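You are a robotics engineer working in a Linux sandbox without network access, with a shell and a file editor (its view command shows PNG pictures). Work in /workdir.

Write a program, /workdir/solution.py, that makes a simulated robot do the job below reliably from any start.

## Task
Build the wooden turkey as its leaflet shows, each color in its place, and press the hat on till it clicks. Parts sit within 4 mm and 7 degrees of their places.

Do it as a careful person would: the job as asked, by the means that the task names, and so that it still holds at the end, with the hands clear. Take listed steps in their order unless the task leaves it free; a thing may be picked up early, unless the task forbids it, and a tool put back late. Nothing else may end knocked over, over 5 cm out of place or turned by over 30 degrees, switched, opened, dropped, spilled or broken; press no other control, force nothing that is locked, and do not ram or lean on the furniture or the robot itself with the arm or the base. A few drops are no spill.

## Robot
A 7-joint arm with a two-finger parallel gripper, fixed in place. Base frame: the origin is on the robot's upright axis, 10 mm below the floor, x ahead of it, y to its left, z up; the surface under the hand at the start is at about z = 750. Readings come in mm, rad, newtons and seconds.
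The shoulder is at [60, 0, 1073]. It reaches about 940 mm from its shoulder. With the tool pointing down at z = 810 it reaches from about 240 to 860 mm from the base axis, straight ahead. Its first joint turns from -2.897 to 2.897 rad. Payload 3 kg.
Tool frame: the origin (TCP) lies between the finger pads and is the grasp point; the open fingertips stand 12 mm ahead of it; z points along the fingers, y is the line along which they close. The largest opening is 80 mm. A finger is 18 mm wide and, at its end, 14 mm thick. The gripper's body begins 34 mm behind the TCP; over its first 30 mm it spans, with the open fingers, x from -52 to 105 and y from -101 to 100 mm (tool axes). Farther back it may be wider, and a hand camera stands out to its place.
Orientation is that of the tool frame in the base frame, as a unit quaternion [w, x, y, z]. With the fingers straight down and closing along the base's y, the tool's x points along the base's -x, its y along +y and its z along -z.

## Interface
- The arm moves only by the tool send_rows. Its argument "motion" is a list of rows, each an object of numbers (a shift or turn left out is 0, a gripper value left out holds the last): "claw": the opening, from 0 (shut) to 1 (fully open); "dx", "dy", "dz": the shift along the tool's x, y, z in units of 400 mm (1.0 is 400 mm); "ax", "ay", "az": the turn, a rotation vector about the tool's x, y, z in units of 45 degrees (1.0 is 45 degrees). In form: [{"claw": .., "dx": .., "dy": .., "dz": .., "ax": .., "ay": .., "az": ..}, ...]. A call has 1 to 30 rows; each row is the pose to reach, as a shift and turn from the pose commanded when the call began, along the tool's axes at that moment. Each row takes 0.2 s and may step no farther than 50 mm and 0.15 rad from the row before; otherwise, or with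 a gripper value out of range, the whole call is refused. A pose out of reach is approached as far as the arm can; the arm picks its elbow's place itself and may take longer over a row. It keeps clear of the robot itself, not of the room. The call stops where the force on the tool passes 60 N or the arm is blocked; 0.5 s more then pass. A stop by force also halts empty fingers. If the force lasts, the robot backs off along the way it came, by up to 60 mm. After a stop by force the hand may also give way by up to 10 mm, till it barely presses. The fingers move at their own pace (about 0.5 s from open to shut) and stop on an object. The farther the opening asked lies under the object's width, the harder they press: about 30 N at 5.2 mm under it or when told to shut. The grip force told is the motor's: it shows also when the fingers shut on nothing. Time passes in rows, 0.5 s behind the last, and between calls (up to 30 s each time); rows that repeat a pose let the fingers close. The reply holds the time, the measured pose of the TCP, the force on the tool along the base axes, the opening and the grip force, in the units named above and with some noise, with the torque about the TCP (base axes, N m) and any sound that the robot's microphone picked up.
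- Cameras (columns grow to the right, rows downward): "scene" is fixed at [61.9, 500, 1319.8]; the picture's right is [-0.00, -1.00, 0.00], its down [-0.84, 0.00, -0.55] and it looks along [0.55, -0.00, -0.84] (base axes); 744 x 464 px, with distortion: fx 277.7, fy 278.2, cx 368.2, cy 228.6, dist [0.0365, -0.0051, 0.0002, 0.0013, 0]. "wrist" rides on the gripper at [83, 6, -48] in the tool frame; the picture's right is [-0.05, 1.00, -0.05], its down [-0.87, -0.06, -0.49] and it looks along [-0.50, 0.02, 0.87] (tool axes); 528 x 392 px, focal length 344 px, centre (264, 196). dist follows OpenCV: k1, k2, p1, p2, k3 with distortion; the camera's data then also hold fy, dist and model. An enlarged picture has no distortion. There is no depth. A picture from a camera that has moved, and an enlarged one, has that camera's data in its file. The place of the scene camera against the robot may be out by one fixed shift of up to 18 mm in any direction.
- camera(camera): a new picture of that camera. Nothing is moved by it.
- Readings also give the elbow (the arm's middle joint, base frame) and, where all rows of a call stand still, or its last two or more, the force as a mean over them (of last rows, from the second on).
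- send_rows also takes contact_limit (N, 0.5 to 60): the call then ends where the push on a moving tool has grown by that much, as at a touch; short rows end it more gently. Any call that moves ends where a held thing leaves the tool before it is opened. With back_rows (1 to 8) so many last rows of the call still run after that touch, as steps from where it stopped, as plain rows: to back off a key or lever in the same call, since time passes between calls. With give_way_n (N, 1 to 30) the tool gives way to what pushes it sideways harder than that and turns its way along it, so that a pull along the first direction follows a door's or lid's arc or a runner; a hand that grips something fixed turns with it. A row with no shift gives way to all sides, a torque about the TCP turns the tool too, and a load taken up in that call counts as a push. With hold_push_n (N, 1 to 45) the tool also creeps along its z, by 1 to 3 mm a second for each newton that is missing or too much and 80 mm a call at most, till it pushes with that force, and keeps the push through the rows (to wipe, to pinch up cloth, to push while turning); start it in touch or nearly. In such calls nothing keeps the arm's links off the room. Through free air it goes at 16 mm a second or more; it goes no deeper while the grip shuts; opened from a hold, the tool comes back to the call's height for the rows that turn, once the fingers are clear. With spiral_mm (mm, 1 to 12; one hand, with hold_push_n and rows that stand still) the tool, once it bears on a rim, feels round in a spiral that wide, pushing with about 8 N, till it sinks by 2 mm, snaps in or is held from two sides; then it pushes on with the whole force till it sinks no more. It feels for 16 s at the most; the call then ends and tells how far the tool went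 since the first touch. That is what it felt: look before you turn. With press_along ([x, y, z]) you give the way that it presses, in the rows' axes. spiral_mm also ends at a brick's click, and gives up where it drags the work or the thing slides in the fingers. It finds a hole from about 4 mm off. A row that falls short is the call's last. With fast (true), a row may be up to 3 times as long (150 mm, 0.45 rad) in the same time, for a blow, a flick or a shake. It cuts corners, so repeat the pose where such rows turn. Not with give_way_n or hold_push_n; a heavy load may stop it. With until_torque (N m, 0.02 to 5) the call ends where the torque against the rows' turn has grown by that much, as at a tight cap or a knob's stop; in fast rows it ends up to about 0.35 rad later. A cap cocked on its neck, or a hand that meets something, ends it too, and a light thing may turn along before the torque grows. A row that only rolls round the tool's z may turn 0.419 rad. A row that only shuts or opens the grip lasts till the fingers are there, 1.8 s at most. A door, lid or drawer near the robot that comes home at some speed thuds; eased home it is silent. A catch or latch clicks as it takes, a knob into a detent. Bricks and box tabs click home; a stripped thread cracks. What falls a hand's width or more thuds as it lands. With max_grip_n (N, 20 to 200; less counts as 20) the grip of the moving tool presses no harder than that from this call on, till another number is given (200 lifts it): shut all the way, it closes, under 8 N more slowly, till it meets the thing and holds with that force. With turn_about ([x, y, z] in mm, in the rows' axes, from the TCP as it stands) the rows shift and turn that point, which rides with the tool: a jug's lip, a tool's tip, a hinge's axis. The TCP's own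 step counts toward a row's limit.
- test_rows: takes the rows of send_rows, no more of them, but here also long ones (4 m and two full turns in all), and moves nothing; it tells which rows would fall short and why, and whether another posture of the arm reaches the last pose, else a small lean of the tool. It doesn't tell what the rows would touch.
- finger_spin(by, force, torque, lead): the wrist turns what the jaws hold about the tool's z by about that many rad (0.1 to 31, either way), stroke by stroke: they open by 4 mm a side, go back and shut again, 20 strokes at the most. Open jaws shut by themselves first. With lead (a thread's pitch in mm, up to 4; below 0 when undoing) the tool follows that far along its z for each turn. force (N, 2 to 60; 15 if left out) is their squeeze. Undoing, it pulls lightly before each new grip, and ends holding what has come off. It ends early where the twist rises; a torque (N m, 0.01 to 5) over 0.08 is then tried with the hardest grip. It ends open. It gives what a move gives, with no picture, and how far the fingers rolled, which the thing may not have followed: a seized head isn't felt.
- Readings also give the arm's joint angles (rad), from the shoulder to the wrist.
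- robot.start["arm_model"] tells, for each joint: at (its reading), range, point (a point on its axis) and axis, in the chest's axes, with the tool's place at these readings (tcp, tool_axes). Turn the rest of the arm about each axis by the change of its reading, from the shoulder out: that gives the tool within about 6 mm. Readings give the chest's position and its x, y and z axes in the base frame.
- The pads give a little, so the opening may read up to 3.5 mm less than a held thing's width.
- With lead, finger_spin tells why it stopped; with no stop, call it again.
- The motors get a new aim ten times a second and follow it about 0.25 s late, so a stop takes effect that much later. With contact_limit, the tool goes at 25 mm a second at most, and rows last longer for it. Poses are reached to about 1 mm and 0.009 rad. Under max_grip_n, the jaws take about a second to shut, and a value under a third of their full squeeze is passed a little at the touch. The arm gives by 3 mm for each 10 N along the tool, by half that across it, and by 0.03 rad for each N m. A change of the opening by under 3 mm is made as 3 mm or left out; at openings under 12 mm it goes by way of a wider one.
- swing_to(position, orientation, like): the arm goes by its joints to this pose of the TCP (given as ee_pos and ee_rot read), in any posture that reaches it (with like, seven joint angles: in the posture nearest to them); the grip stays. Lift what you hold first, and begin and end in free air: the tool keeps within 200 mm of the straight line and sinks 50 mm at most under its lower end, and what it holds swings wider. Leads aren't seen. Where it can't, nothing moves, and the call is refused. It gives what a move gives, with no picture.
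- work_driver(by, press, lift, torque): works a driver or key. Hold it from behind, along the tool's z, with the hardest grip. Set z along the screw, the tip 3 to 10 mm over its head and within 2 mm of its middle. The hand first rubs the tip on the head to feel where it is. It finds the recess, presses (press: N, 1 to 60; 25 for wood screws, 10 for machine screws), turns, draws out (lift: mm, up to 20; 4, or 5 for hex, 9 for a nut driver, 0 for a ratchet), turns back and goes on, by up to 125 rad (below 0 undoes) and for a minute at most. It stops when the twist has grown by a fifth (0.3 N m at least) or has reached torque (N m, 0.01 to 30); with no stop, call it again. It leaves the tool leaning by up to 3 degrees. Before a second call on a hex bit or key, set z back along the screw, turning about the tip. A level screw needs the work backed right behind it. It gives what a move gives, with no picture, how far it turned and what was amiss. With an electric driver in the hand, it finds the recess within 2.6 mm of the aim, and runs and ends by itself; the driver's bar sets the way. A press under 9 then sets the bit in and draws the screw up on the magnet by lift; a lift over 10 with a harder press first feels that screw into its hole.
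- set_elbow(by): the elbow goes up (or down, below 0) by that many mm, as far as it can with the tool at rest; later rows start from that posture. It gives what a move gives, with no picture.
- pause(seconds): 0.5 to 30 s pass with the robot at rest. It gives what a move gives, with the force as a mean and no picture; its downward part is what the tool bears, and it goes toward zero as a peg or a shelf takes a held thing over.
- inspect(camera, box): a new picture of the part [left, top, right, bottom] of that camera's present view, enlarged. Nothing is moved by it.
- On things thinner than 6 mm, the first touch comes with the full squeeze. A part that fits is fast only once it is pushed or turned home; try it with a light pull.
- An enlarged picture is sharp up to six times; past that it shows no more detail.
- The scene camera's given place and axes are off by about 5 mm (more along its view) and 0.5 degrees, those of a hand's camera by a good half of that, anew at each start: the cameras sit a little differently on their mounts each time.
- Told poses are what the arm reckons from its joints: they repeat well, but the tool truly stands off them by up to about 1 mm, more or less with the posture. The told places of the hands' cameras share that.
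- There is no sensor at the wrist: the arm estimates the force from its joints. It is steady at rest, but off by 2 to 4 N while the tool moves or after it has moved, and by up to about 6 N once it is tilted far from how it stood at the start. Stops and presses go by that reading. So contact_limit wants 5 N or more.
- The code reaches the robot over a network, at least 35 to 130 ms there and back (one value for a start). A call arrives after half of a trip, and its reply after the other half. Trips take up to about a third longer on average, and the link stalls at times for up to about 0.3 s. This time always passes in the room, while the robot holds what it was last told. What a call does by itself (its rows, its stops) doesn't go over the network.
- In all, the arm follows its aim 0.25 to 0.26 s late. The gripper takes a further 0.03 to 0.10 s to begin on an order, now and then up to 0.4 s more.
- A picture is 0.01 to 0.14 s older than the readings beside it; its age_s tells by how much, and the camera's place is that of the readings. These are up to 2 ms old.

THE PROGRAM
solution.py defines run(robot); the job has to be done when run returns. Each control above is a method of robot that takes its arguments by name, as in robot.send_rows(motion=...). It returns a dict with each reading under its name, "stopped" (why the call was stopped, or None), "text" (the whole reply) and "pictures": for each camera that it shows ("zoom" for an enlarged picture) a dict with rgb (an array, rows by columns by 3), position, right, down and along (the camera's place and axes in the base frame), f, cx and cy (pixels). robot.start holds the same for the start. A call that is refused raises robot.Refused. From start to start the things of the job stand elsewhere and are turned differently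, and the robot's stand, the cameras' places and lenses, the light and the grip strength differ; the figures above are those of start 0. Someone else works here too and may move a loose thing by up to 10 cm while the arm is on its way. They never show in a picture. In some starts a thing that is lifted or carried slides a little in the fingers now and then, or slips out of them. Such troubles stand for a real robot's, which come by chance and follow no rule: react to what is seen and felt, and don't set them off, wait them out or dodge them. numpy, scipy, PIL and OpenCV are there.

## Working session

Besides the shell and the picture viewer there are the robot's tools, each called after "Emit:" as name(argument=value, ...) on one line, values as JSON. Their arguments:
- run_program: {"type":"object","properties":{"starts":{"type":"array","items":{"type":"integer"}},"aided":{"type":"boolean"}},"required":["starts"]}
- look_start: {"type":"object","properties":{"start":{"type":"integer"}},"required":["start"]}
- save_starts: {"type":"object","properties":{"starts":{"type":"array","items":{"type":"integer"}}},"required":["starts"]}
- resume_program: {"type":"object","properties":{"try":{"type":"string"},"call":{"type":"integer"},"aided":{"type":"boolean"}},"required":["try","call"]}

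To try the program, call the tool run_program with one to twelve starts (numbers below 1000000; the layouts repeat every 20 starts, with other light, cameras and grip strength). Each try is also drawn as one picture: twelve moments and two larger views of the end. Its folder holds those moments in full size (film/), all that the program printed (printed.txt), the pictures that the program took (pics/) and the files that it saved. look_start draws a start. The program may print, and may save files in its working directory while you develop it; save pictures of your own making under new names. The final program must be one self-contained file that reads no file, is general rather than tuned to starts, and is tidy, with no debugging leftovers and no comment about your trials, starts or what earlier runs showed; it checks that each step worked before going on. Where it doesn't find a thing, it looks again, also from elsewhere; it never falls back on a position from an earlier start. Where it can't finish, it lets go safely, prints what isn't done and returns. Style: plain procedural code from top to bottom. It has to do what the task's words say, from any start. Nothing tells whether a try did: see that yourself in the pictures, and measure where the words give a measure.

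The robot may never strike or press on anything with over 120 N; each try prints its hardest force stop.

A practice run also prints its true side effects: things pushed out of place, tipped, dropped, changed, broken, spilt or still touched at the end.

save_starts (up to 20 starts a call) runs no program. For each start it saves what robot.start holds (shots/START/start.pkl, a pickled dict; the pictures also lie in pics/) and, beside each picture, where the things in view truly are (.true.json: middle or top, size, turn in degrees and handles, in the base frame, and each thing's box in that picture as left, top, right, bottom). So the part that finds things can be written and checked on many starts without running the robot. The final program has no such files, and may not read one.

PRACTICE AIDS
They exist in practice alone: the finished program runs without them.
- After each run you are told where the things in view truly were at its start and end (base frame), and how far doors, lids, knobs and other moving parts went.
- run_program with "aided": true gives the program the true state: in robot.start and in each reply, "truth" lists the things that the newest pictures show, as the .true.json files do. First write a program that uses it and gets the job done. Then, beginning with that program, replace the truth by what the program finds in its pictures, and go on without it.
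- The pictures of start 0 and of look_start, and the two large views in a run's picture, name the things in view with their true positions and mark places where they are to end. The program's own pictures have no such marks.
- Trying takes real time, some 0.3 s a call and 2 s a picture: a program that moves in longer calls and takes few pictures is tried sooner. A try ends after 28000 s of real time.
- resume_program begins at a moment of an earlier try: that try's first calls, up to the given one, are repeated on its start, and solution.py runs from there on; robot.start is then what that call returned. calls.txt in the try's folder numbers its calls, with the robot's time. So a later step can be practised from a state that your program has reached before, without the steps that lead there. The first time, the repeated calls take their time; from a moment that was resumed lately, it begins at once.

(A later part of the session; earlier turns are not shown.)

```bash
cd /workdir; cat dev/src/1_model.py dev/src/2_fit.py dev/src/3_arm.py
```

```text
"""Builds the wooden turkey as its leaflet shows.

The kit's parts are known by shape and colour. They are found by fitting their outlines to pictures
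of the hand camera, and each grasp is chosen against a model of the hand and of what stands around.
Lengths are in mm and angles in degrees, but for the joints (rad). Poses are 4 x 4 matrices.
"""
import contextlib
import itertools

import cv2
import numpy as np
from scipy.spatial import ConvexHull, cKDTree
from scipy.spatial.transform import Rotation

W = {}  # all that is known about the robot and the table, filled in as the job goes on


# ---------------------------------------------------------------- geometry

def shift(x, y=None, z=None):
    pose = np.eye(4)
    pose[:3, 3] = x if y is None else (x, y, z)
    return pose


def turn(x=0.0, y=0.0, z=0.0):
    pose = np.eye(4)
    pose[:3, :3] = cv2.Rodrigues(np.radians([x, y, z]))[0]
    return pose


def inverse(pose):
    return np.linalg.inv(pose)


def apply(pose, points):
    return np.asarray(points, float) @ pose[:3, :3].T + pose[:3, 3]


def unit(vectors):
    return vectors / np.maximum(np.linalg.norm(vectors, axis=-1, keepdims=True), 1e-9)


def rotation_vector(pose):
    return Rotation.from_matrix(pose[:3, :3]).as_rotvec()


def heading(vector):
    return np.degrees(np.arctan2(vector[1], vector[0]))


def angle_between(a, b):
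    return np.degrees(np.arccos(np.clip(unit(a) @ unit(b), -1, 1)))


def lean(pose):
    return np.degrees(np.arccos(np.clip(pose[2, 2], -1, 1)))


def distance(a, b):
    return np.linalg.norm(a[:3, 3] - b[:3, 3])


# ---------------------------------------------------------------- the kit, at its nominal size

# A tone is log(red / green), log(green / blue) and log brightness, less those of the racks.
TONES = {
    "rack": (0.0, 0.0, 0.0), "white": (0.03, 0.06, 0.44), "black": (0.01, 0.02, -1.0),
    "cream": (0.08, 0.16, 0.14), "pale": (0.21, 0.29, 0.0), "walnut": (0.30, 0.25, -0.43),
    "dark": (0.30, 0.23, -0.72), "brown": (0.36, 0.36, -0.38), "orange": (0.60, 0.58, -0.26),
    "red": (0.75, 0.10, -0.6), "green": (-0.11, 0.34, -0.44), "yellow": (0.27, 0.91, -0.13),
}
RACK_TOP, HOLDER_HEIGHT, PLATE_TOP, TAB, SLOT_DEPTH = 8.0, 14.0, 21.8, 23.7, 22.0
DRUM_RADIUS, DRUM_AXIS = 68.0, 34.0
ROWS = {"large": (52.0, (-48, -24, 0, 24, 48)), "small": (25.0, (-36, -12, 12, 36)),
        "wing": (-8.1, (-58, 58)), "head": (-8.1, (0,))}
PEGS = ((-86.0, -46.0), (86.0, -46.0))
BALL, BALL_RADIUS, HAT_SEAT = 73.5, 18.0, 91.0
BLADES = {  # (half width, height) up the outline
    "large": ((7, TAB), (17.7, 60), (21.9, 80), (23, 95), (21, 107.5), (14.7, 117), (6, 125), (0, 129)),
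    "small": ((7, TAB), (15, 51.6), (17, 65.8), (16.5, 74), (12.8, 81.6), (7.7, 86.6), (0, 90.3)),
    "wing": ((7, TAB), (16.2, 45), (17.9, 54), (16.9, 60), (12.3, 65), (0, 70.5)),
}
RACK = (128.5, 162.5)  # half its size
HOLDERS = ((-87.5, 117.5), (0, 117.5), (87.5, 117.5), (-44, 12), (44, 12))  # on both racks
LAST_HOLDER = ((80, -100), (-76, -98))  # on the right rack, on the left rack
PAGE = shift(0, 0, 1.9) @ turn(x=60)  # the leaflet's page leans back; x runs across it and y up it
TOP_VIEW, TOP_VIEW_SCALE = np.array([100.4, 43.9]), 0.46  # its picture "from above"
KIT = {"large": ("red", "red", "orange", "orange", "yellow"), "small": ("green", "green", "cream", "cream"),
       "head": ("brown",), "wing": ("dark", "dark"), "hat": ("black",), "pumpkin": ("orange", "white")}


def box(xs, ys, zs):
    return np.array(list(itertools.product(xs, ys, zs)), float)


def lathe(profile, sides=28):
    a = np.linspace(0, 2 * np.pi, sides, endpoint=False)
    return np.vstack([np.c_[r * np.cos(a), r * np.sin(a), np.full(sides, z)] for r, z in profile])


def ball(centre, radius, sides=28):
    a = np.linspace(0, np.pi, sides // 2 + 1)
    return lathe(zip(radius * np.sin(a), radius * np.cos(a)), sides) + centre


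def plate_outline():
    a = np.radians(np.linspace(0, 90, 7))
    corner = np.c_[92 + 28 * np.cos(a), 47 + 28 * np.sin(a)]
    return np.vstack([corner, corner[::-1] * (-1, 1), -corner, corner[::-1] * (1, -1)])


def slot_frame(y, angle):
    """Where the end of a tab sits in the body when it is home."""
    return shift(0, y, DRUM_AXIS) @ turn(y=angle) @ shift(0, 0, DRUM_RADIUS - SLOT_DEPTH)


def solids(kind):
    """The convex pieces of a thing, as (tone, corners); "own" is the colour of the single part."""
    tab = ("pale", np.vstack([box((-7, 7), (-3, 3), (3, TAB)), box((-5.2, 5.2), (-1.2, 1.2), (0,))]))
    if kind in BLADES:
        return [("own", np.vstack([box((-w, w), (-3, 3), (z,)) for w, z in BLADES[kind]])), tab]
    if kind == "head":
        hat = [(tone.replace("own", "black"), corners + (0, 0, HAT_SEAT)) for tone, corners in solids("hat")]
        return [("own", ball((0, 0, BALL), BALL_RADIUS)), ("own", lathe(((12.1, 24.2), (9.6, 59)))), tab,
                ("pale", lathe(((3.05, 91), (3.05, 97.7), (2, 98.8)), 12)),
                ("yellow", apply(shift(0, -17, 71.5) @ turn(x=90), lathe(((5, 0), (0.5, 10.5)), 12))),
                ("red", ball((0, -14.5, 59), 4.5, 12)),
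                ("white", ball((-7, -14.5, 78.5), 4.2, 12)), ("white", ball((7, -14.5, 78.5), 4.2, 12)),
                *(hat if W.get("hat is on") else ())]
    if kind == "hat":
        return [("own", lathe(((20, 0), (20, 3)))), ("own", lathe(((12.2, 8), (10.7, 25.7)))),
                ("yellow", lathe(((12.8, 3), (12.4, 8))))]
    if kind == "pumpkin":
        flesh = lathe(((13.3, 0), (17.6, 5), (20, 10), (20.1, 15), (18, 21), (12.8, 26.7)), 32)
        flesh[:, :2] *= np.resize((1, 0.97, 0.94, 0.97), (len(flesh), 1))
        return [("own", flesh), ("dark", lathe(((4, 26.7), (3, 35.7)), 12))]
    if kind == "body":
        a = np.radians(np.arange(-90, 91, 6))
        arc = zip(DRUM_RADIUS * np.sin(a), DRUM_AXIS + DRUM_RADIUS * np.cos(a))
        return [("walnut", np.vstack([box((x,), (-21.9, 64.2), (z, PLATE_TOP)) for x, z in arc])),
                (None, np.vstack([box((x,), (y,), (0, PLATE_TOP)) for x, y in plate_outline()]))]
    if kind == "turkey":
        return solids("body") + [(name_of(part), apply(part["within"], solids(part["kind"])[0][1] * W["scale"]) / W["scale"])
                                 for part in W["parts"] if part["base"] is W["body"]]
    if kind == "peg":
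        return [(None, lathe(((3.7, 0), (3.7, 11)), 16))]
    if kind == "holder":
        return [(None, box((-15, 15), (-13, 13), (0, HOLDER_HEIGHT)))]
    if kind == "leaflet":
        return [(None, apply(PAGE, box((-210, 210), (0, 300), (-4, 0))))]
    return [("rack", box((-1, 1), (-1, 1), (0, 1)) * (*RACK, RACK_TOP))]


def patch_marks(corners, pose, spacing):
    """Marks round a dark patch, whose corners run anticlockwise in the xy plane of a pose."""
    found = []
    corners = np.c_[corners, np.zeros(len(corners))]
    for a, b in zip(corners, np.roll(corners, -1, 0)):
        count = max(1, round(np.linalg.norm(b - a) / spacing))
        inward = pose[:3, :3] @ np.cross((0, 0, 1), unit(b - a))
        found += [(*apply(pose, a + (b - a) * (i + 0.5) / count), *inward, *pose[:3, 2], -9, 9)
                  for i in range(count)]
    return found


def marks(kind):
    """Points on a thing's surface where light meets dark. Each has its place, the way to the dark
    side, the surface's normal, and the range of slopes, toward the dark side, that it is seen from."""
    found = []
    if kind == "holder":
        found += patch_marks(((7.4, 3.4), (-7.4, 3.4), (-7.4, -3.4), (7.4, -3.4)),
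                             shift(0, 0, HOLDER_HEIGHT), 1.5)
    if kind == "leaflet":
        first_step = ((-176.6, 210), (-132, 203), (-121.9, 216.4), (-123.1, 225.9), (-130.5, 237),
                      (-141.6, 243.4), (-152.7, 243.4), (-163.9, 237), (-175.6, 222.1))
        drum = np.array(((68, 64.2), (-68, 64.2), (-68, -21.9), (68, -21.9)))
        for patch in (first_step, TOP_VIEW + TOP_VIEW_SCALE * plate_outline(), TOP_VIEW + TOP_VIEW_SCALE * drum):
            found += patch_marks(patch, PAGE, 6)
    if kind == "body":
        across = np.array([0.0, 1.0, 0.0])
        for y, angles in (ROWS["large"], ROWS["small"], (ROWS["head"][0], (-58, 0, 58))):
            ends = (-86, *angles, 86)
            for a, b in zip(ends, ends[1:]):
                for angle, side in itertools.product(np.linspace(a + 9.5, b - 9.5, (b - a) // 7), (-1, 1)):
                    frame = slot_frame(y, angle)
                    found.append((*apply(frame, (0, 3.35 * side, SLOT_DEPTH)), *across * side, *frame[:3, 2], -9, 9))
            for angle, side, off in itertools.product(angles, (-1, 1), (-1.4, 0, 1.4)):
                frame = slot_frame(y, angle)
                ways = (*frame[:3, 0] * -side, *frame[:3, 2])
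                found.append((*apply(frame, (8.65 * side, off, SLOT_DEPTH - 0.5)), *ways, -9, -0.9))
                found.append((*apply(frame, (7.33 * side, off * 0.6, SLOT_DEPTH - 2.8)), *ways, -0.45, 9))
    return np.array(found, float).reshape(-1, 11)


def skin(corners, spacing):
    """Points all over the hull of some corners."""
    points = [corners]
    for a, b, c in corners[ConvexHull(corners).simplices]:
        n = int(max(np.linalg.norm(a - b), np.linalg.norm(b - c), np.linalg.norm(c - a)) / spacing * 1.5) + 1
        i, j = np.triu_indices(n + 1)
        points.append(a + np.outer(j, b - a) / n + np.outer(i, c - b) / n)
    points = np.vstack(points)
    return points[np.unique(np.round(points / spacing), axis=0, return_index=True)[1]]


def faces_of(corners):
    """Planes round some corners, as rows of outward normal and offset. Round things get fewer."""
    faces = np.unique(np.round(ConvexHull(corners).equations, 4), axis=0)
    if len(faces) > 90:
        ways = np.unique(np.round(ball((0, 0, 0), 1, 16), 4), axis=0)
        faces = np.c_[ways, -(corners @ ways.T).max(0)]
    return faces


def scale_of(kind):
    """Kits come a little larger or smaller; the leaflet is a sheet of A3."""
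    return 1.0 if kind == "leaflet" else W["scale"]


def shape(kind):
    """A kind of thing at the size that it has here."""
    if kind not in W["shapes"]:
        pieces = []
        for tone, corners in solids(kind):
            corners = corners[ConvexHull(corners).vertices] * scale_of(kind)
            pieces.append((tone, corners, faces_of(corners)))
        spots = marks(kind)
        spots[:, :3] *= scale_of(kind)
        corners = np.vstack([piece[1] for piece in pieces])
        middle = (corners.min(0) + corners.max(0)) / 2
        radius = np.linalg.norm(corners - middle, axis=1).max()
        cloud = np.vstack([skin(piece[1], max(3.5, radius / 26)) for piece in pieces])
        W["shapes"][kind] = {"pieces": pieces, "marks": spots, "corners": corners, "middle": middle,
                             "radius": radius, "cloud": cloud}
    return W["shapes"][kind]


def sized(pose):
    """A nominal pose within a thing, at the kit's size."""
    return shift(pose[:3, 3] * (W["scale"] - 1)) @ pose


def new_thing(kind, colour=None, base=None, within=None):
    thing = {"kind": kind, "colour": colour, "pose": None, "base": base, "within": within, "seat": None}
    W["things"].append(thing)
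    return thing


def name_of(thing):
    return " ".join(word for word in (thing["colour"], thing["kind"]) if word)


def middle_of(thing):
    return apply(thing["pose"], shape(thing["kind"])["middle"])


def corners_of(thing):
    return apply(thing["pose"], shape(thing["kind"])["corners"])


def room_of(thing, margin):
    return ball(middle_of(thing), shape(thing["kind"])["radius"] + margin, 8)


def cloud_of(thing):
    return apply(thing["pose"], shape(thing["kind"])["cloud"])


def known_things(*left_out):
    """All things whose pose is known. Those that ride on another are first brought along with it."""
    for thing in W["things"]:
        if thing["base"]:
            thing["pose"] = None if thing["base"]["pose"] is None else thing["base"]["pose"] @ thing["within"]
    return [t for t in W["things"] if t["pose"] is not None and not any(t is other for other in left_out)]


def of_kind(*kinds):
    return [thing for thing in known_things() if thing["kind"] in kinds]


def ground(points):
    """The height of the table, or of the rack or the body's plate, under some points."""
    heights = np.full(np.shape(points)[:-1], W["table"])
    for thing in of_kind("rack", "body"):
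        half, top = (RACK, RACK_TOP) if thing["kind"] == "rack" else (plate_outline().max(0), PLATE_TOP)
        inside = (np.abs(apply(inverse(thing["pose"]), points)[..., :2]) / W["scale"] < half).all(-1)
        heights = np.where(inside, W["table"] + top * W["scale"], heights)
    return heights


# ---------------------------------------------------------------- fitting things to pictures

FINGER = np.vstack([box((-9.5, 9.5), (-0.3, 15), (12.5,)), box((-11, 11), (-0.3, 27), (-40, -24))])
FINGER_FACES = faces_of(FINGER)


def picture_from(raw, fixed=False):
    """A picture with what the hand did just then. Those of the fixed camera get the hand camera's colours."""
    told = shift(raw["position"])
    told[:3, :3] = Rotation.from_matrix(np.array([raw["right"], raw["down"], raw["along"]]).T).as_matrix()
    rgb = np.clip(np.asarray(raw["rgb"]) * (W["scene gain"] if fixed else 1), 0, 255).astype(np.uint8)
    return {"rgb": rgb, "told": told, "f": raw["f"], "centre": np.array([raw["cx"] - 0.5, raw["cy"] - 0.5]),
            "fixed": fixed, "maps": {}, "tool": W["tool"], "load": [dict(W["held"])] if W["held"] else [],
            "fingers": [W["tool"] @ turn(z=side) @ shift(0, W["opening"] / 2, 0) for side in (0, 180)]}


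def eye(picture):
    return picture["told"] if picture["fixed"] else picture["told"] @ W["mount"]


def project(picture, points, camera=None):
    camera = eye(picture) if camera is None else camera
    local = (points - camera[:3, 3]) @ camera[:3, :3]
    return local[..., :2] / np.maximum(local[..., 2:], 5.0) * picture["f"] + picture["centre"]


def pixels_per_mm(picture, point):
    return picture["f"] / np.linalg.norm(point - eye(picture)[:3, 3])


def in_frame(picture, pixels, margin=3):
    size = np.array(picture["rgb"].shape[1::-1])
    return np.all((pixels >= margin) & (pixels <= size - 1 - margin), axis=-1)


def sample(image, pixels):
    grid = pixels.reshape(len(pixels), -1, 2).astype(np.float32)
    values = cv2.remap(image, grid, None, cv2.INTER_LINEAR, borderMode=cv2.BORDER_REPLICATE)
    return values.reshape(pixels.shape[:-1] + image.shape[2:])


def tone_of(rgb):
    logs = np.log(np.asarray(rgb, np.float32) + 8)
    return np.stack([logs[..., 0] - logs[..., 1], logs[..., 1] - logs[..., 2], logs.mean(-1)], -1)


def likeness(tones, name):
    """How well measured tones agree with that of a colour or a part, from 0 to 1. Shade is allowed for."""
    colour = name.split()[0]
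    wanted = np.array(W["tones"].get(name, TONES[colour]))
    strength, along = np.hypot(*wanted[:2]), unit(wanted[:2] + 1e-6)
    grain = 0.085 if colour == "black" else 0.038
< truncated lines 344-542 >
...tures, spread, others=(), frame=None, reaches=(4, 3, 2, 1.2)):
    """Fits a thing's pose to its edges. spread tells how far it may shift along and turn about the
    axes of frame. Returns the pose and the share of the outline that the pictures bear out."""
    frame = shift(middle_of(thing)) if frame is None else frame
    within = inverse(frame) @ thing["pose"]
    values, share = np.zeros(6), 0.0
    for reach in reaches:
        pose = frame @ nudge(values) @ within
        matches = match(dict(thing, pose=pose), pictures, reach, others)
        if not matches:
            return thing["pose"], 0.0
        weights, back = np.concatenate([m[4] for m in matches]), within @ inverse(pose)

        def errors_of(v):
            return misfit(matches, frame @ nudge(v) @ back, W["mount"])

        values = solve(errors_of, values, spread, weights, 1 + reach)
        share = weights[np.abs(errors_of(values)) < 2].sum() / (len(weights) + 5)
    return frame @ nudge(values) @ within, share


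def calibrate(body, pictures):
    """Finds, from views of the body, its pose, the kit's size and how the camera sits on the hand."""
    values, first, mount, scale = np.zeros(11), body["pose"], W["mount"], W["scale"]

    def placed(v):
        return first @ shift(v[6:9]) @ turn(z=v[9])

    def growth(v):
        return np.diag([1 + v[10] / 100] * 3 + [1])

    share = 0.0
    for reach in (3, 3, 2, 1.5, 1):
        matches = []
        for picture in pictures:
            own = body["pose"]
            if reach > 2:
                own = search(body, [picture], [own @ turn(z=a) for a in (-3, 0, 3)], 14, 1.4, 1.2)[0][1]
                own = refine(dict(body, pose=own), [picture], (9, 9, 9, 1, 1, 3), reaches=(3, 2, 2))[0]
            matches += [(picture, apply(body["pose"] @ inverse(own), points), *rest)
                        for _, points, *rest in match(dict(body, pose=own), [picture], min(reach, 2), ())]
        if not matches:
            return 0.0
        weights, back = np.concatenate([m[4] for m in matches]), inverse(body["pose"] @ growth(values))

        def errors_of(v):
            return misfit(matches, placed(v) @ growth(v) @ back, mount @ nudge(v))

        values = solve(errors_of, values, (3, 3, 6, 0.4, 0.4, 0.4, 20, 20, 20, 5, 4), weights, 15 if reach > 2 else 3)
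        share = weights[np.abs(errors_of(values)) < 2.5].sum() / len(weights)
        body["pose"] = placed(values)
        W.update(mount=mount @ nudge(values), scale=scale * growth(values)[0, 0], shapes={})
    return share


# ---------------------------------------------------------------- the arm and the room that it needs

FINGER_PIECES = (box((-9, 9), (0, 15), (12, -6)),
                 np.vstack([box((-9, 9), (4, 15), (-6,)), box((-11, 11), (8, 26.5), (-24, -40))]))
HAND_PIECES = (np.vstack([box((-19, 19), (-101, 101), (-34,)), box((-32, 32), (-104, 104), (-100,))]),
               box((-52, 0), (-20, 20), (-40, -85)), box((-55, 55), (-95, 95), (-105, -165)),
               box((-50, 50), (-50, 50), (-100, -265)))
CAMERA_CASE = box((-22, 22), (-22, 22), (-38, 2))


def arm_at(joints):
    """The tool's pose at some joint angles, a point on each joint's axis, and these axes."""
    arm, pose = W["arm"], W["chest"]
    points, axes = [], []
    for point, axis, angle in zip(arm["point"], arm["axis"], joints - arm["at"]):
        points.append(apply(pose, point))
        axes.append(pose[:3, :3] @ axis)
        pose = pose @ shift(point) @ turn(*np.degrees(axis * angle)) @ shift(-point)
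    return pose @ arm["tool"], np.array(points), np.array(axes)


def strain(joints):
    """How awkward a posture is: twisted, stretched or near a joint's limit. Returns its slope too."""
    low, high = W["arm"]["range"].T
    twist = joints * (0, 0, 1, 0, 0.7, 0, 0)
    over = joints - np.clip(joints, low + 0.35, high - 0.35)
    return twist @ joints + 20 * over @ over, twist + 3 * over


def posture_for(target, joints=None, leeway=0.0):
    """Joint angles that reach a pose, starting from the given ones, or None. Plans leave some leeway unused."""
    if joints is None:
        bearing = np.radians(heading(apply(target, (0, 0, -200))))
        level = target[:2, 0] + target[:2, 2] * target[2, 0] / max(1 - target[2, 2], 0.1)
        roll = (bearing - np.radians(heading(-level)) + 3.93) % (2 * np.pi) - 3.93
        joints = np.array([bearing, 0.2, 0, 2.0, 0, 0.95, roll])
    low, high = (W["arm"]["range"] + (-leeway, leeway)).T
    for count in range(40):
        tool, points, axes = arm_at(joints)
        error = np.r_[(target[:3, 3] - tool[:3, 3]) / 400, rotation_vector(target[:3, :3] @ tool[:3, :3].T)]
        if count > 7 and np.linalg.norm(error) < 0.002:
            return joints
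        slopes = np.c_[np.cross(axes, tool[:3, 3] - points) / 400, axes].T
        ease, free = -0.25 * 0.9 ** count * strain(joints)[1], np.ones(7)
        while True:
            usable = slopes * free
            step = ease * free + usable.T @ np.linalg.solve(usable @ usable.T + 0.002 * np.eye(6), error - usable @ ease)
            stuck = (joints <= low) & (step < 0) | (joints >= high) & (step > 0)
            if not stuck.any():
                break
            free[stuck] = 0
        joints = np.clip(joints + step / max(1, np.abs(step).max() / 0.5), low, high)
    return None


def surroundings(*left_out):
    """Points on all that stands on the table. The tail feathers wobble, so a finger may brush them."""
    clouds = [W["clutter"]]
    for thing in known_things(*left_out):
        if thing["kind"] == "large" and thing["base"]:
            clouds.append(apply(thing["pose"], shape("large")["cloud"] * (0.78, 0, 1)))
        elif thing["kind"] != "rack":
            clouds.append(cloud_of(thing))
    return cKDTree(np.vstack(clouds))


def gap_to(pieces, points):
    return min((points @ faces[:, :3].T + faces[:, 3]).max(1).min(initial=40) for _, faces in pieces)


def hand_corners(tool):
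    return apply(tool, np.vstack([corners for corners, _ in W["hand"]]))


def fence_room(tool):
    return -(hand_corners(tool)[:, :2] @ W["fence"][:, :2].T + W["fence"][:, 2]).max()


def hand_room(tool, opening, around):
    """The least gap between the hand and what is around. That of the fingers, which is surer, counts more."""
    local = apply(inverse(tool), around.data)
    local = local[(local[:, 2] < 50) & (np.abs(local[:, 1]) < 145) & (np.abs(local[:, 0] - 28) < 125)]
    beside = np.c_[local[:, 0], np.abs(local[:, 1]) - opening / 2, local[:, 2]]
    to_ground = min(hand_corners(tool)[:, 2].min() - RACK_TOP, tool[2, 3]) - W["table"]
    fingers = gap_to(W["finger"], beside[np.abs(local[:, 0]) < 50])
    return min(gap_to(W["hand"], local), to_ground, 2.5 * fingers, fingers + 6)


def arm_room(joints, around):
    _, points, axes = arm_at(joints)
    centres = np.vstack([np.linspace(points[3], points[4], 5), points[5] + np.outer((-70, 70), axes[5])])
    return min(around.query(centres, distance_upper_bound=110)[0].min(), centres[:, 2].min() - W["table"]) - 65


# ---------------------------------------------------------------- moving and looking

class OutOfReach(RuntimeError):
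    """The arm can't get to a pose."""


def note(reply, target=None):
    """Takes down a reply's readings. Tells whether the tool got to where it was sent."""
    tool = shift(reply["ee_pos"])
    tool[:3, :3] = Rotation.from_quat(np.roll(reply["ee_rot"], -1)).as_matrix()
    target = W.get("aim", tool) if target is None else target
    arrived = (not reply["stopped"] and distance(tool, target) < 4
               and np.linalg.norm(rotation_vector(inverse(tool) @ target)) < 0.04)
    gave_up = not arrived or "out of reach" in reply["text"]
    W.update(tool=tool, aim=tool if gave_up else target, joints=np.array(reply["joint angles"]), reply=reply,
             opening=reply["gripper_width"], force=np.array(reply["wrist_force"]))
    W["clicked"] |= any(word in str(reply.get("heard")) for word in ("snap", "click"))
    part = W["held"]
    if part and W["opening"] < 1.5:
        part["pose"] = W["held"] = None
        raise RuntimeError(f"the {name_of(part)} slipped out of the fingers")
    if part:
        part["pose"] = tool @ W["in hand"]
    return arrived


def try_move(robot, target, step=40, **options):
    """Goes straight to a pose. Tells whether the tool got there."""
    way = inverse(W["aim"]) @ target
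    path, spin = way[:3, 3], rotation_vector(way)
    count = min(30, int(max(np.linalg.norm(path) / step, np.linalg.norm(spin) / 0.14)) + 1)
    change = np.r_[path / 400, spin / (np.pi / 4)]
    rows = [dict(zip(("dx", "dy", "dz", "ax", "ay", "az"), (change * (i + 1) / count).tolist()))
            for i in range(count)]
    return note(robot.send_rows(motion=rows, **options), target)


def move(robot, target, step=40, **options):
    if not try_move(robot, target, step, **options):
        stopped = W["reply"]["stopped"]
        raise RuntimeError(f"a move was {stopped}") if stopped else OutOfReach("a move fell short")


def set_grip(robot, opening, force=70):
    note(robot.send_rows(motion=[{"claw": float(min(opening / 80, 1))}] * 2, max_grip_n=force))


def raised(pose, height):
    """A pose lifted to a height; at the edge of the arm's reach it is drawn in as well."""
    rise = max(0.0, height - pose[2, 3])
    wrist = apply(pose, (0, 0, -200))[:2]
    inward = np.clip((np.linalg.norm(wrist) - 680) / 250, 0, 0.4) * rise
    return shift(*-unit(wrist) * inward, rise) @ pose


def swing_is_free(first, last, around, margin=22):
    """Whether the arm has room between two postures. A hand that is at the fence may always leave it."""
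    least = min(10, fence_room(arm_at(first)[0]) - 4)
    for joints in np.linspace(first, last, int(np.abs(last - first).max() / 0.05) + 2):
        tool = arm_at(joints)[0]
        room = min(hand_room(tool, W["opening"], around), arm_room(joints, around))
        if W["held"]:
            load = cloud_of(dict(W["held"], pose=tool @ W["in hand"]))
            room = min(room, around.query(load[::3], distance_upper_bound=30)[0].min(), load[:, 2].min() - W["table"])
        if room < margin or fence_room(tool) < least:
            return False
    return True


def is_roomy(joints, around):
    return joints is not None and fence_room(arm_at(joints)[0]) > 25 and swing_is_free(joints, joints, around)


def swing(robot, goal, joints, halvings=3):
    """Goes to a pose by the joints, in shorter stretches where the arm declines that."""
    try:
        reply = robot.swing_to(position=goal[:3, 3].tolist(), like=joints.tolist(),
                               orientation=np.roll(Rotation.from_matrix(goal[:3, :3]).as_quat(), 1).tolist())
    except robot.Refused:
        if not halvings:
            return move(robot, goal)
        between = (W["joints"] + joints) / 2
        swing(robot, arm_at(between)[0], between, halvings - 1)
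        return swing(robot, goal, joints, halvings - 1)
    if not note(reply, goal):
        raise RuntimeError(f"a swing fell short ({reply['stopped']})")


def way_up(pose, joints, height, around):
    """A pose lifted to a height, and its joints or None. The hand is set more upright where the arm needs that."""
    up, axis = raised(pose, height), unit(np.cross(pose[:3, 2], (0, 0, -1)))
    if height <= pose[2, 3]:
        return pose, joints
    for angle in np.arange(0, min(31, (height - pose[2, 3]) / 4), 10):
        eased = shift(up[:3, 3]) @ turn(*axis * angle) @ shift(-up[:3, 3]) @ up
        there = posture_for(eased, joints, 0.05)
        if there is not None and (angle == 0 or swing_is_free(joints, there, around, 6)):
            return eased, there
    return up, None


def travel(robot, goal, joints=None):
    """Goes to a pose over everything in between, and no higher than that takes; if need be, by the table's middle."""
    joints = posture_for(goal, joints, 0.05)
    if joints is None:
        raise OutOfReach("a pose is out of reach")
    around, heights = surroundings(W["held"]), np.arange(min(W["aim"][2, 3], goal[2, 3]), W["table"] + 560, 25)
    for inward, height in itertools.product((0, 0.6), heights):
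        (up, first), (over, last) = way_up(W["aim"], W["joints"], height, around), way_up(goal, joints, height, around)
        if first is None or last is None:
            continue
        detour = [np.r_[end[0] + inward * (np.radians(W["bearing"]) - end[0]), end[1:]] for end in (first, last) if inward]
        if all(swing_is_free(*stretch, around) for stretch in zip([first, *detour], [*detour, last])):
            if distance(up, W["aim"]) > 1:
                move(robot, up)
            for between in detour:
                swing(robot, arm_at(between)[0], between)
            swing(robot, over, last)
            if distance(over, goal) > 1:
                move(robot, goal, 5, contact_limit=15)
            return
    raise OutOfReach("there is no free way to a pose")


def look(robot, points=None, camera="wrist"):
    """A picture taken at rest, enlarged so that it just holds some points."""
    note(robot.pause(seconds=0.5))
    lens = W["lenses"][camera]
    size = np.array(lens["rgb"].shape[1::-1])
    centre = half = size / 2
    if points is not None:
        pose = eye(lens) if lens["fixed"] else W["tool"] @ W["camera"] @ W["mount"]
        pixels = np.clip(project(lens, points, pose), 0, size)
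        half = size * np.clip(0.56 * (np.ptp(pixels, axis=0) / size).max(), 0.1, 0.5)
        centre = np.clip((pixels.min(0) + pixels.max(0)) / 2, half, size - half)
    reply = robot.inspect(camera=camera, box=np.round(np.r_[centre - half, centre + half]).astype(int).tolist())
    return picture_from(reply["pictures"]["zoom"], lens["fixed"])


def view_pose(target, bearing, slant, away):
    """The tool's pose from which the camera sees a point, looking along a bearing, slanted from straight down."""
    along = W["camera"][:3, 2]
    pose = turn(z=bearing) @ turn(y=180 + np.degrees(np.arctan2(-along[0], along[2])) - slant)
    return shift(target - apply(pose @ W["camera"], (0, 0, away))) @ pose


def look_from(robot, views, points=None):
    """Pictures from some poses. The camera rolls or draws back where it must; failing that, a view is left out."""
    pictures = []
    for pose in views:
        around = surroundings(W["held"])
        for back, roll in itertools.product(range(0, 200, 25), (0, -35, 35)):
            view = pose @ W["camera"] @ turn(z=roll) @ shift(0, 0, -back) @ inverse(W["camera"])
            joints = posture_for(view) if hand_room(view, W["opening"], around) > 30 else None
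            if is_roomy(joints, around) and strain(joints)[0] < 2.5:
                with contextlib.suppress(OutOfReach):
                    travel(robot, view, joints)
                    pictures.append(look(robot, points))
                break
    if len(views) > 2 and not pictures:
        raise OutOfReach("the camera could not be brought into place")
    return pictures
```

```bash
cd /workdir; sed -n 50,255p dev/src/2_fit.py
```

```text
    colour = name.split()[0]
    wanted = np.array(W["tones"].get(name, TONES[colour]))
    strength, along = np.hypot(*wanted[:2]), unit(wanted[:2] + 1e-6)
    grain = 0.085 if colour == "black" else 0.038
    off = tones - (W["neutral"] + wanted).astype(np.float32)
    error = ((off[..., 0] * along[0] + off[..., 1] * along[1]) / (grain + 0.26 * strength)) ** 2
    error += ((off[..., 0] * along[1] - off[..., 1] * along[0]) / (grain + 0.12 * strength)) ** 2
    error += (off[..., 2] / (0.35 if colour in ("white", "black") else 0.55)) ** 2
    return np.exp(-error / 2).astype(np.float32)


def veined(picture, scale):
    """Where a picture, at so many pixels per mm, shows a mesh of fine dark lines on cream, from 0 to 1."""
    def shaped(image, how, width):
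        size = 2 * max(1, round(width * scale / 2)) + 1
        return cv2.morphologyEx(image, how, cv2.getStructuringElement(cv2.MORPH_ELLIPSE, (size, size)))

    shrink = min(1, 1.5 / scale)
    image = cv2.resize(picture["rgb"], None, fx=shrink, fy=shrink, interpolation=cv2.INTER_AREA)
    scale *= shrink
    filled = tone_of(shaped(image, cv2.MORPH_CLOSE, 4.5))
    lines = np.clip((filled - tone_of(image))[..., 2] / 0.2 - 0.7, 0, 1) * np.sqrt(likeness(filled, "cream"))
    mesh = shaped(shaped(lines, cv2.MORPH_CLOSE, 9), cv2.MORPH_ERODE, 5)
    return cv2.resize(cv2.blur(shaped(mesh, cv2.MORPH_DILATE, 13), (3, 3)), picture["rgb"].shape[1::-1])


def tone_map(picture, name, scale):
    """A picture's likeness to a tone; for "mark", its brightness. Veins tell cream from a pale table."""
    if name not in picture["maps"]:
        tones = tone_of(cv2.GaussianBlur(picture["rgb"].astype(np.float32), (0, 0), 0.9))
        picture["maps"][name] = tones[..., 2] / 0.4 if name == "mark" else likeness(tones, name)
        if name.startswith("cream"):
            picture["maps"][name] += veined(picture, scale)
    return picture["maps"][name]


def blockers(picture, things):
    """The convex pieces that may hide something in a picture: (tone, faces, pose, middle, radius)."""
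    found = [(None, FINGER_FACES, pose, apply(pose, (0, 12, -14)), 34) for pose in picture["fingers"]]
    if picture["fixed"]:
        found += [(None, faces, picture["tool"], picture["tool"][:3, 3], 300) for _, faces in W["hand"]]
    for thing in (*things, *picture["load"]):
        model = shape(thing["kind"])
        found += [(name_of(thing) if tone == "own" else None, faces, thing["pose"], middle_of(thing),
                   model["radius"]) for tone, _, faces in model["pieces"]]
    return found


def crosses(faces, pose, start, ends, beyond):
    """Which sight lines meet a convex piece: before their ends, or anywhere where beyond is set."""
    origin = (start - pose[:3, 3]) @ pose[:3, :3]
    rate = ((ends - start) @ pose[:3, :3]) @ faces[:, :3].T
    where = -(faces[:, :3] @ origin + faces[:, 3] + 0.2) / np.where(np.abs(rate) < 1e-9, 1e-9, rate)
    enters = np.where(rate < 0, where, 0).max(1, initial=0)
    leaves = np.where(rate >= 0, where, np.inf).min(1, initial=np.inf)
    return (enters < leaves) & ((enters < 1) | beyond)


def hidden(picture, points, pieces, tones):
    start = eye(picture)[:3, 3]
    rays = unit(points - start)
    result = np.zeros(len(points), bool)
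    for tone, faces, pose, middle, radius in pieces:
        to_middle = middle - start
        near = np.flatnonzero(to_middle @ to_middle - (rays @ to_middle) ** 2 < radius ** 2)
        if len(near):
            result[near] |= crosses(faces, pose, start, points[near], tones[near] == tone)
    return result


def outline(thing, picture, count, others):
    """Points on the edges of a thing that a picture should show, their outward normals in the
    picture, and the tones on their inner sides."""
    model, pose, start = shape(thing["kind"]), thing["pose"], eye(picture)[:3, 3]
    spacing = max(2.0, 5 * model["radius"] * pixels_per_mm(picture, middle_of(thing)) / count)
    names = [name_of(thing) if piece[0] == "own" else piece[0] for piece in model["pieces"]]
    spots = model["marks"]
    place, dark, normal = apply(pose, spots[:, :3]), spots[:, 3:6] @ pose[:3, :3].T, spots[:, 6:9] @ pose[:3, :3].T
    view = unit(start - place)
    facing, slope = (view * normal).sum(1), (view * dark).sum(1)
    seen = (facing > 0.35) & (slope > spots[:, 9] * facing) & (slope < spots[:, 10] * facing)
    along = unit(project(picture, place + np.cross(normal, dark)) - project(picture, place))
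    points, normals, owners = [place[seen]], [(along[:, ::-1] * (-1, 1))[seen]], [np.full(seen.sum(), -1)]
    for index, (tone, corners, _) in enumerate(model["pieces"]):
        if tone is None:
            continue
        corners = apply(pose, corners)
        pixels = project(picture, corners)
        ring = cv2.convexHull(pixels.astype(np.float32), returnPoints=False)[:, 0]
        after = np.roll(ring, -1)
        sides = pixels[after] - pixels[ring]
        lengths = np.linalg.norm(sides, axis=1)
        ends = np.cumsum(lengths)
        at = np.arange(spacing / 2, ends[-1], spacing)[:4 * count]
        side = np.searchsorted(ends, at)
        share = ((ends[side] - at) / lengths[side])[:, None]
        points.append(corners[ring[side]] * share + corners[after[side]] * (1 - share))
        normals.append(unit(sides[side])[:, ::-1] * (1, -1))
        owners.append(np.full(len(at), index))
    points, normals, owners = np.vstack(points), np.vstack(normals), np.concatenate(owners)
    tones = np.array([str(name) for name in names] + ["mark"])[owners]
    keep = in_frame(picture, project(picture, points)) & ~hidden(picture, points, others, tones)
    for index, (_, _, faces) in enumerate(model["pieces"]):
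        rest = np.flatnonzero(keep & (owners != index) & (owners >= 0))
        keep[rest] = ~crosses(faces, pose, start, points[rest], tones[rest] == names[index])
    return points[keep], normals[keep], tones[keep]


def search(thing, pictures, poses, reach=0.0, step=2.5, probe=2.0, others=()):
    """Tries poses, each shifted over a grid: a level one, or one across the fixed camera's view.
    Returns (score, pose) for each, the best first."""
    line = np.arange(-round(reach / step), round(reach / step) + 1) * step
    shifts = box(line, line, (0,))
    if any(picture["fixed"] for picture in pictures):
        shifts = shifts @ eye(pictures[0])[:3, :3].T
    screens = [blockers(picture, others) for picture in pictures]
    results = []
    for pose in poses:
        total, count = np.zeros(len(shifts)), 0
        for picture, screen in zip(pictures, screens):
            points, normals, tones = outline(dict(thing, pose=pose), picture, 60, screen)
            trimmings = (tones != name_of(thing)).sum() if thing["colour"] else 0
            count += len(points) - 0.6 * trimmings
            scale = pixels_per_mm(picture, pose[:3, 3])
            for tone in set(tones):
                chosen, image = tones == tone, tone_map(picture, tone, scale)
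                pixels = project(picture, points[chosen] + shifts[:, None])
                reach_out = normals[chosen] * max(1.5, probe * scale)
                total += np.clip(sample(image, pixels - reach_out) - sample(image, pixels + reach_out), -1, 1).sum(1)
        results.append((total.max() / (count + 10), shift(shifts[total.argmax()]) @ pose))
    return sorted(results, key=lambda result: -result[0])


def find_edges(picture, points, normals, tones, reach):
    """Looks across each outline point for the likeliest edge. Returns its pixel and a weight."""
    pixels = project(picture, points)
    half = int(np.clip(reach * pixels_per_mm(picture, points.mean(0)), 2.5, 40) * 2)
    offsets = np.arange(-half - 6, half + 7) / 2
    grid = pixels[:, None] + normals[:, None] * offsets[:, None]
    along = normals[:, None, ::-1] * (1, -1)
    image = cv2.GaussianBlur(picture["rgb"].astype(np.float32), (0, 0), 0.7)
    strip = sum(sample(image, grid + along * k) for k in (-1.5, 0, 1.5)) / 3

    def part(by):
        return strip[:, 6 + by:len(offsets) - 6 + by]

    change = (part(-2) + part(-1) - part(1) - part(2)) / np.sqrt(part(0).mean(2, keepdims=True) + 20)
    grey = change.mean(2)
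    strength = np.sqrt(grey ** 2 + 4 * change.var(2))
    inner, outer = tone_of((part(-3) + part(-5)) / 2), tone_of((part(3) + part(5)) / 2)
    belief = np.zeros_like(grey)
    for tone in set(tones):
        rows = tones == tone
        if tone == "mark":
            strength[rows] = np.maximum(grey[rows], 0)
            belief[rows] = np.clip((inner[rows] - outer[rows])[..., 2] / 0.3, 0, 2) ** 0.5
        else:
            belief[rows] = (0.1 + likeness(inner[rows], tone) ** 0.5) * (1.2 - likeness(outer[rows], tone))
    peak = (strength[:, 1:-1] >= strength[:, :-2]) & (strength[:, 1:-1] > strength[:, 2:])
    merit = (np.sqrt(strength) * belief * np.exp(-2 * (offsets[6:-6] / half) ** 2))[:, 1:-1] * peak
    rows, best = np.arange(len(points)), merit.argmax(1) + 1
    before, top, after = (strength[rows, best + k] for k in (-1, 0, 1))
    fine = np.clip((before - after) / np.minimum(2 * (before - 2 * top + after), -1e-6), -0.5, 0.5)
    weight = np.clip(top / 1.5 - 0.4, 0, 1) * np.clip(belief[rows, best] / 0.4, 0, 1) * (merit.max(1) > 0)
    return pixels + normals * (offsets[best + 6] + fine / 2)[:, None], weight


def match(thing, pictures, reach, others):
    """For each picture: outline points, their normals, the edges found and their weights."""
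    matches = []
    for picture in pictures:
        points, normals, tones = outline(thing, picture, 160, blockers(picture, others))
        if len(points) > 3:
            matches.append((picture, points, normals, *find_edges(picture, points, normals, tones, reach)))
    return matches


def misfit(matches, motion, mount, fixed_mount=np.eye(4)):
    """How far the edges lie from the moved outline, in units of what a picture can tell."""
    errors = []
    for picture, points, normals, edges, _ in matches:
        pixels = project(picture, apply(motion, points), picture["told"] @ (fixed_mount if picture["fixed"] else mount))
        errors.append(((pixels - edges) * normals).sum(1) / (0.45 + 0.2 * pixels_per_mm(picture, points[0])))
    return np.concatenate(errors)


def solve(errors_of, values, spread, weights, width):
    """Robust least squares for values that are expected to lie within spread of zero."""
    errors = errors_of(values)
    slopes = np.stack([(errors_of(values + 0.01 * e) - errors) / 0.01 for e in np.eye(len(values))], 1)
    prior, step = 1 / np.square(spread, dtype=float), np.zeros(len(values))
    for limit in width * np.array([3, 2, 1.5, 1, 1, 1]):
        trust = weights / (1 + ((errors + slopes @ step) / limit) ** 2) ** 2 / 4
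        step = -np.linalg.solve((slopes.T * trust) @ slopes + np.diag(prior),
                                (slopes.T * trust) @ errors + prior * values)
    return values + step


def nudge(values):
    return shift(values[:3]) @ turn(*values[3:6])


def refine(thing, pictures, spread, others=(), frame=None, reaches=(4, 3, 2, 1.2)):
    """Fits a thing's pose to its edges. spread tells how far it may shift along and turn about the
    axes of frame. Returns the pose and the share of the outline that the pictures bear out."""
    frame = shift(middle_of(thing)) if frame is None else frame
```

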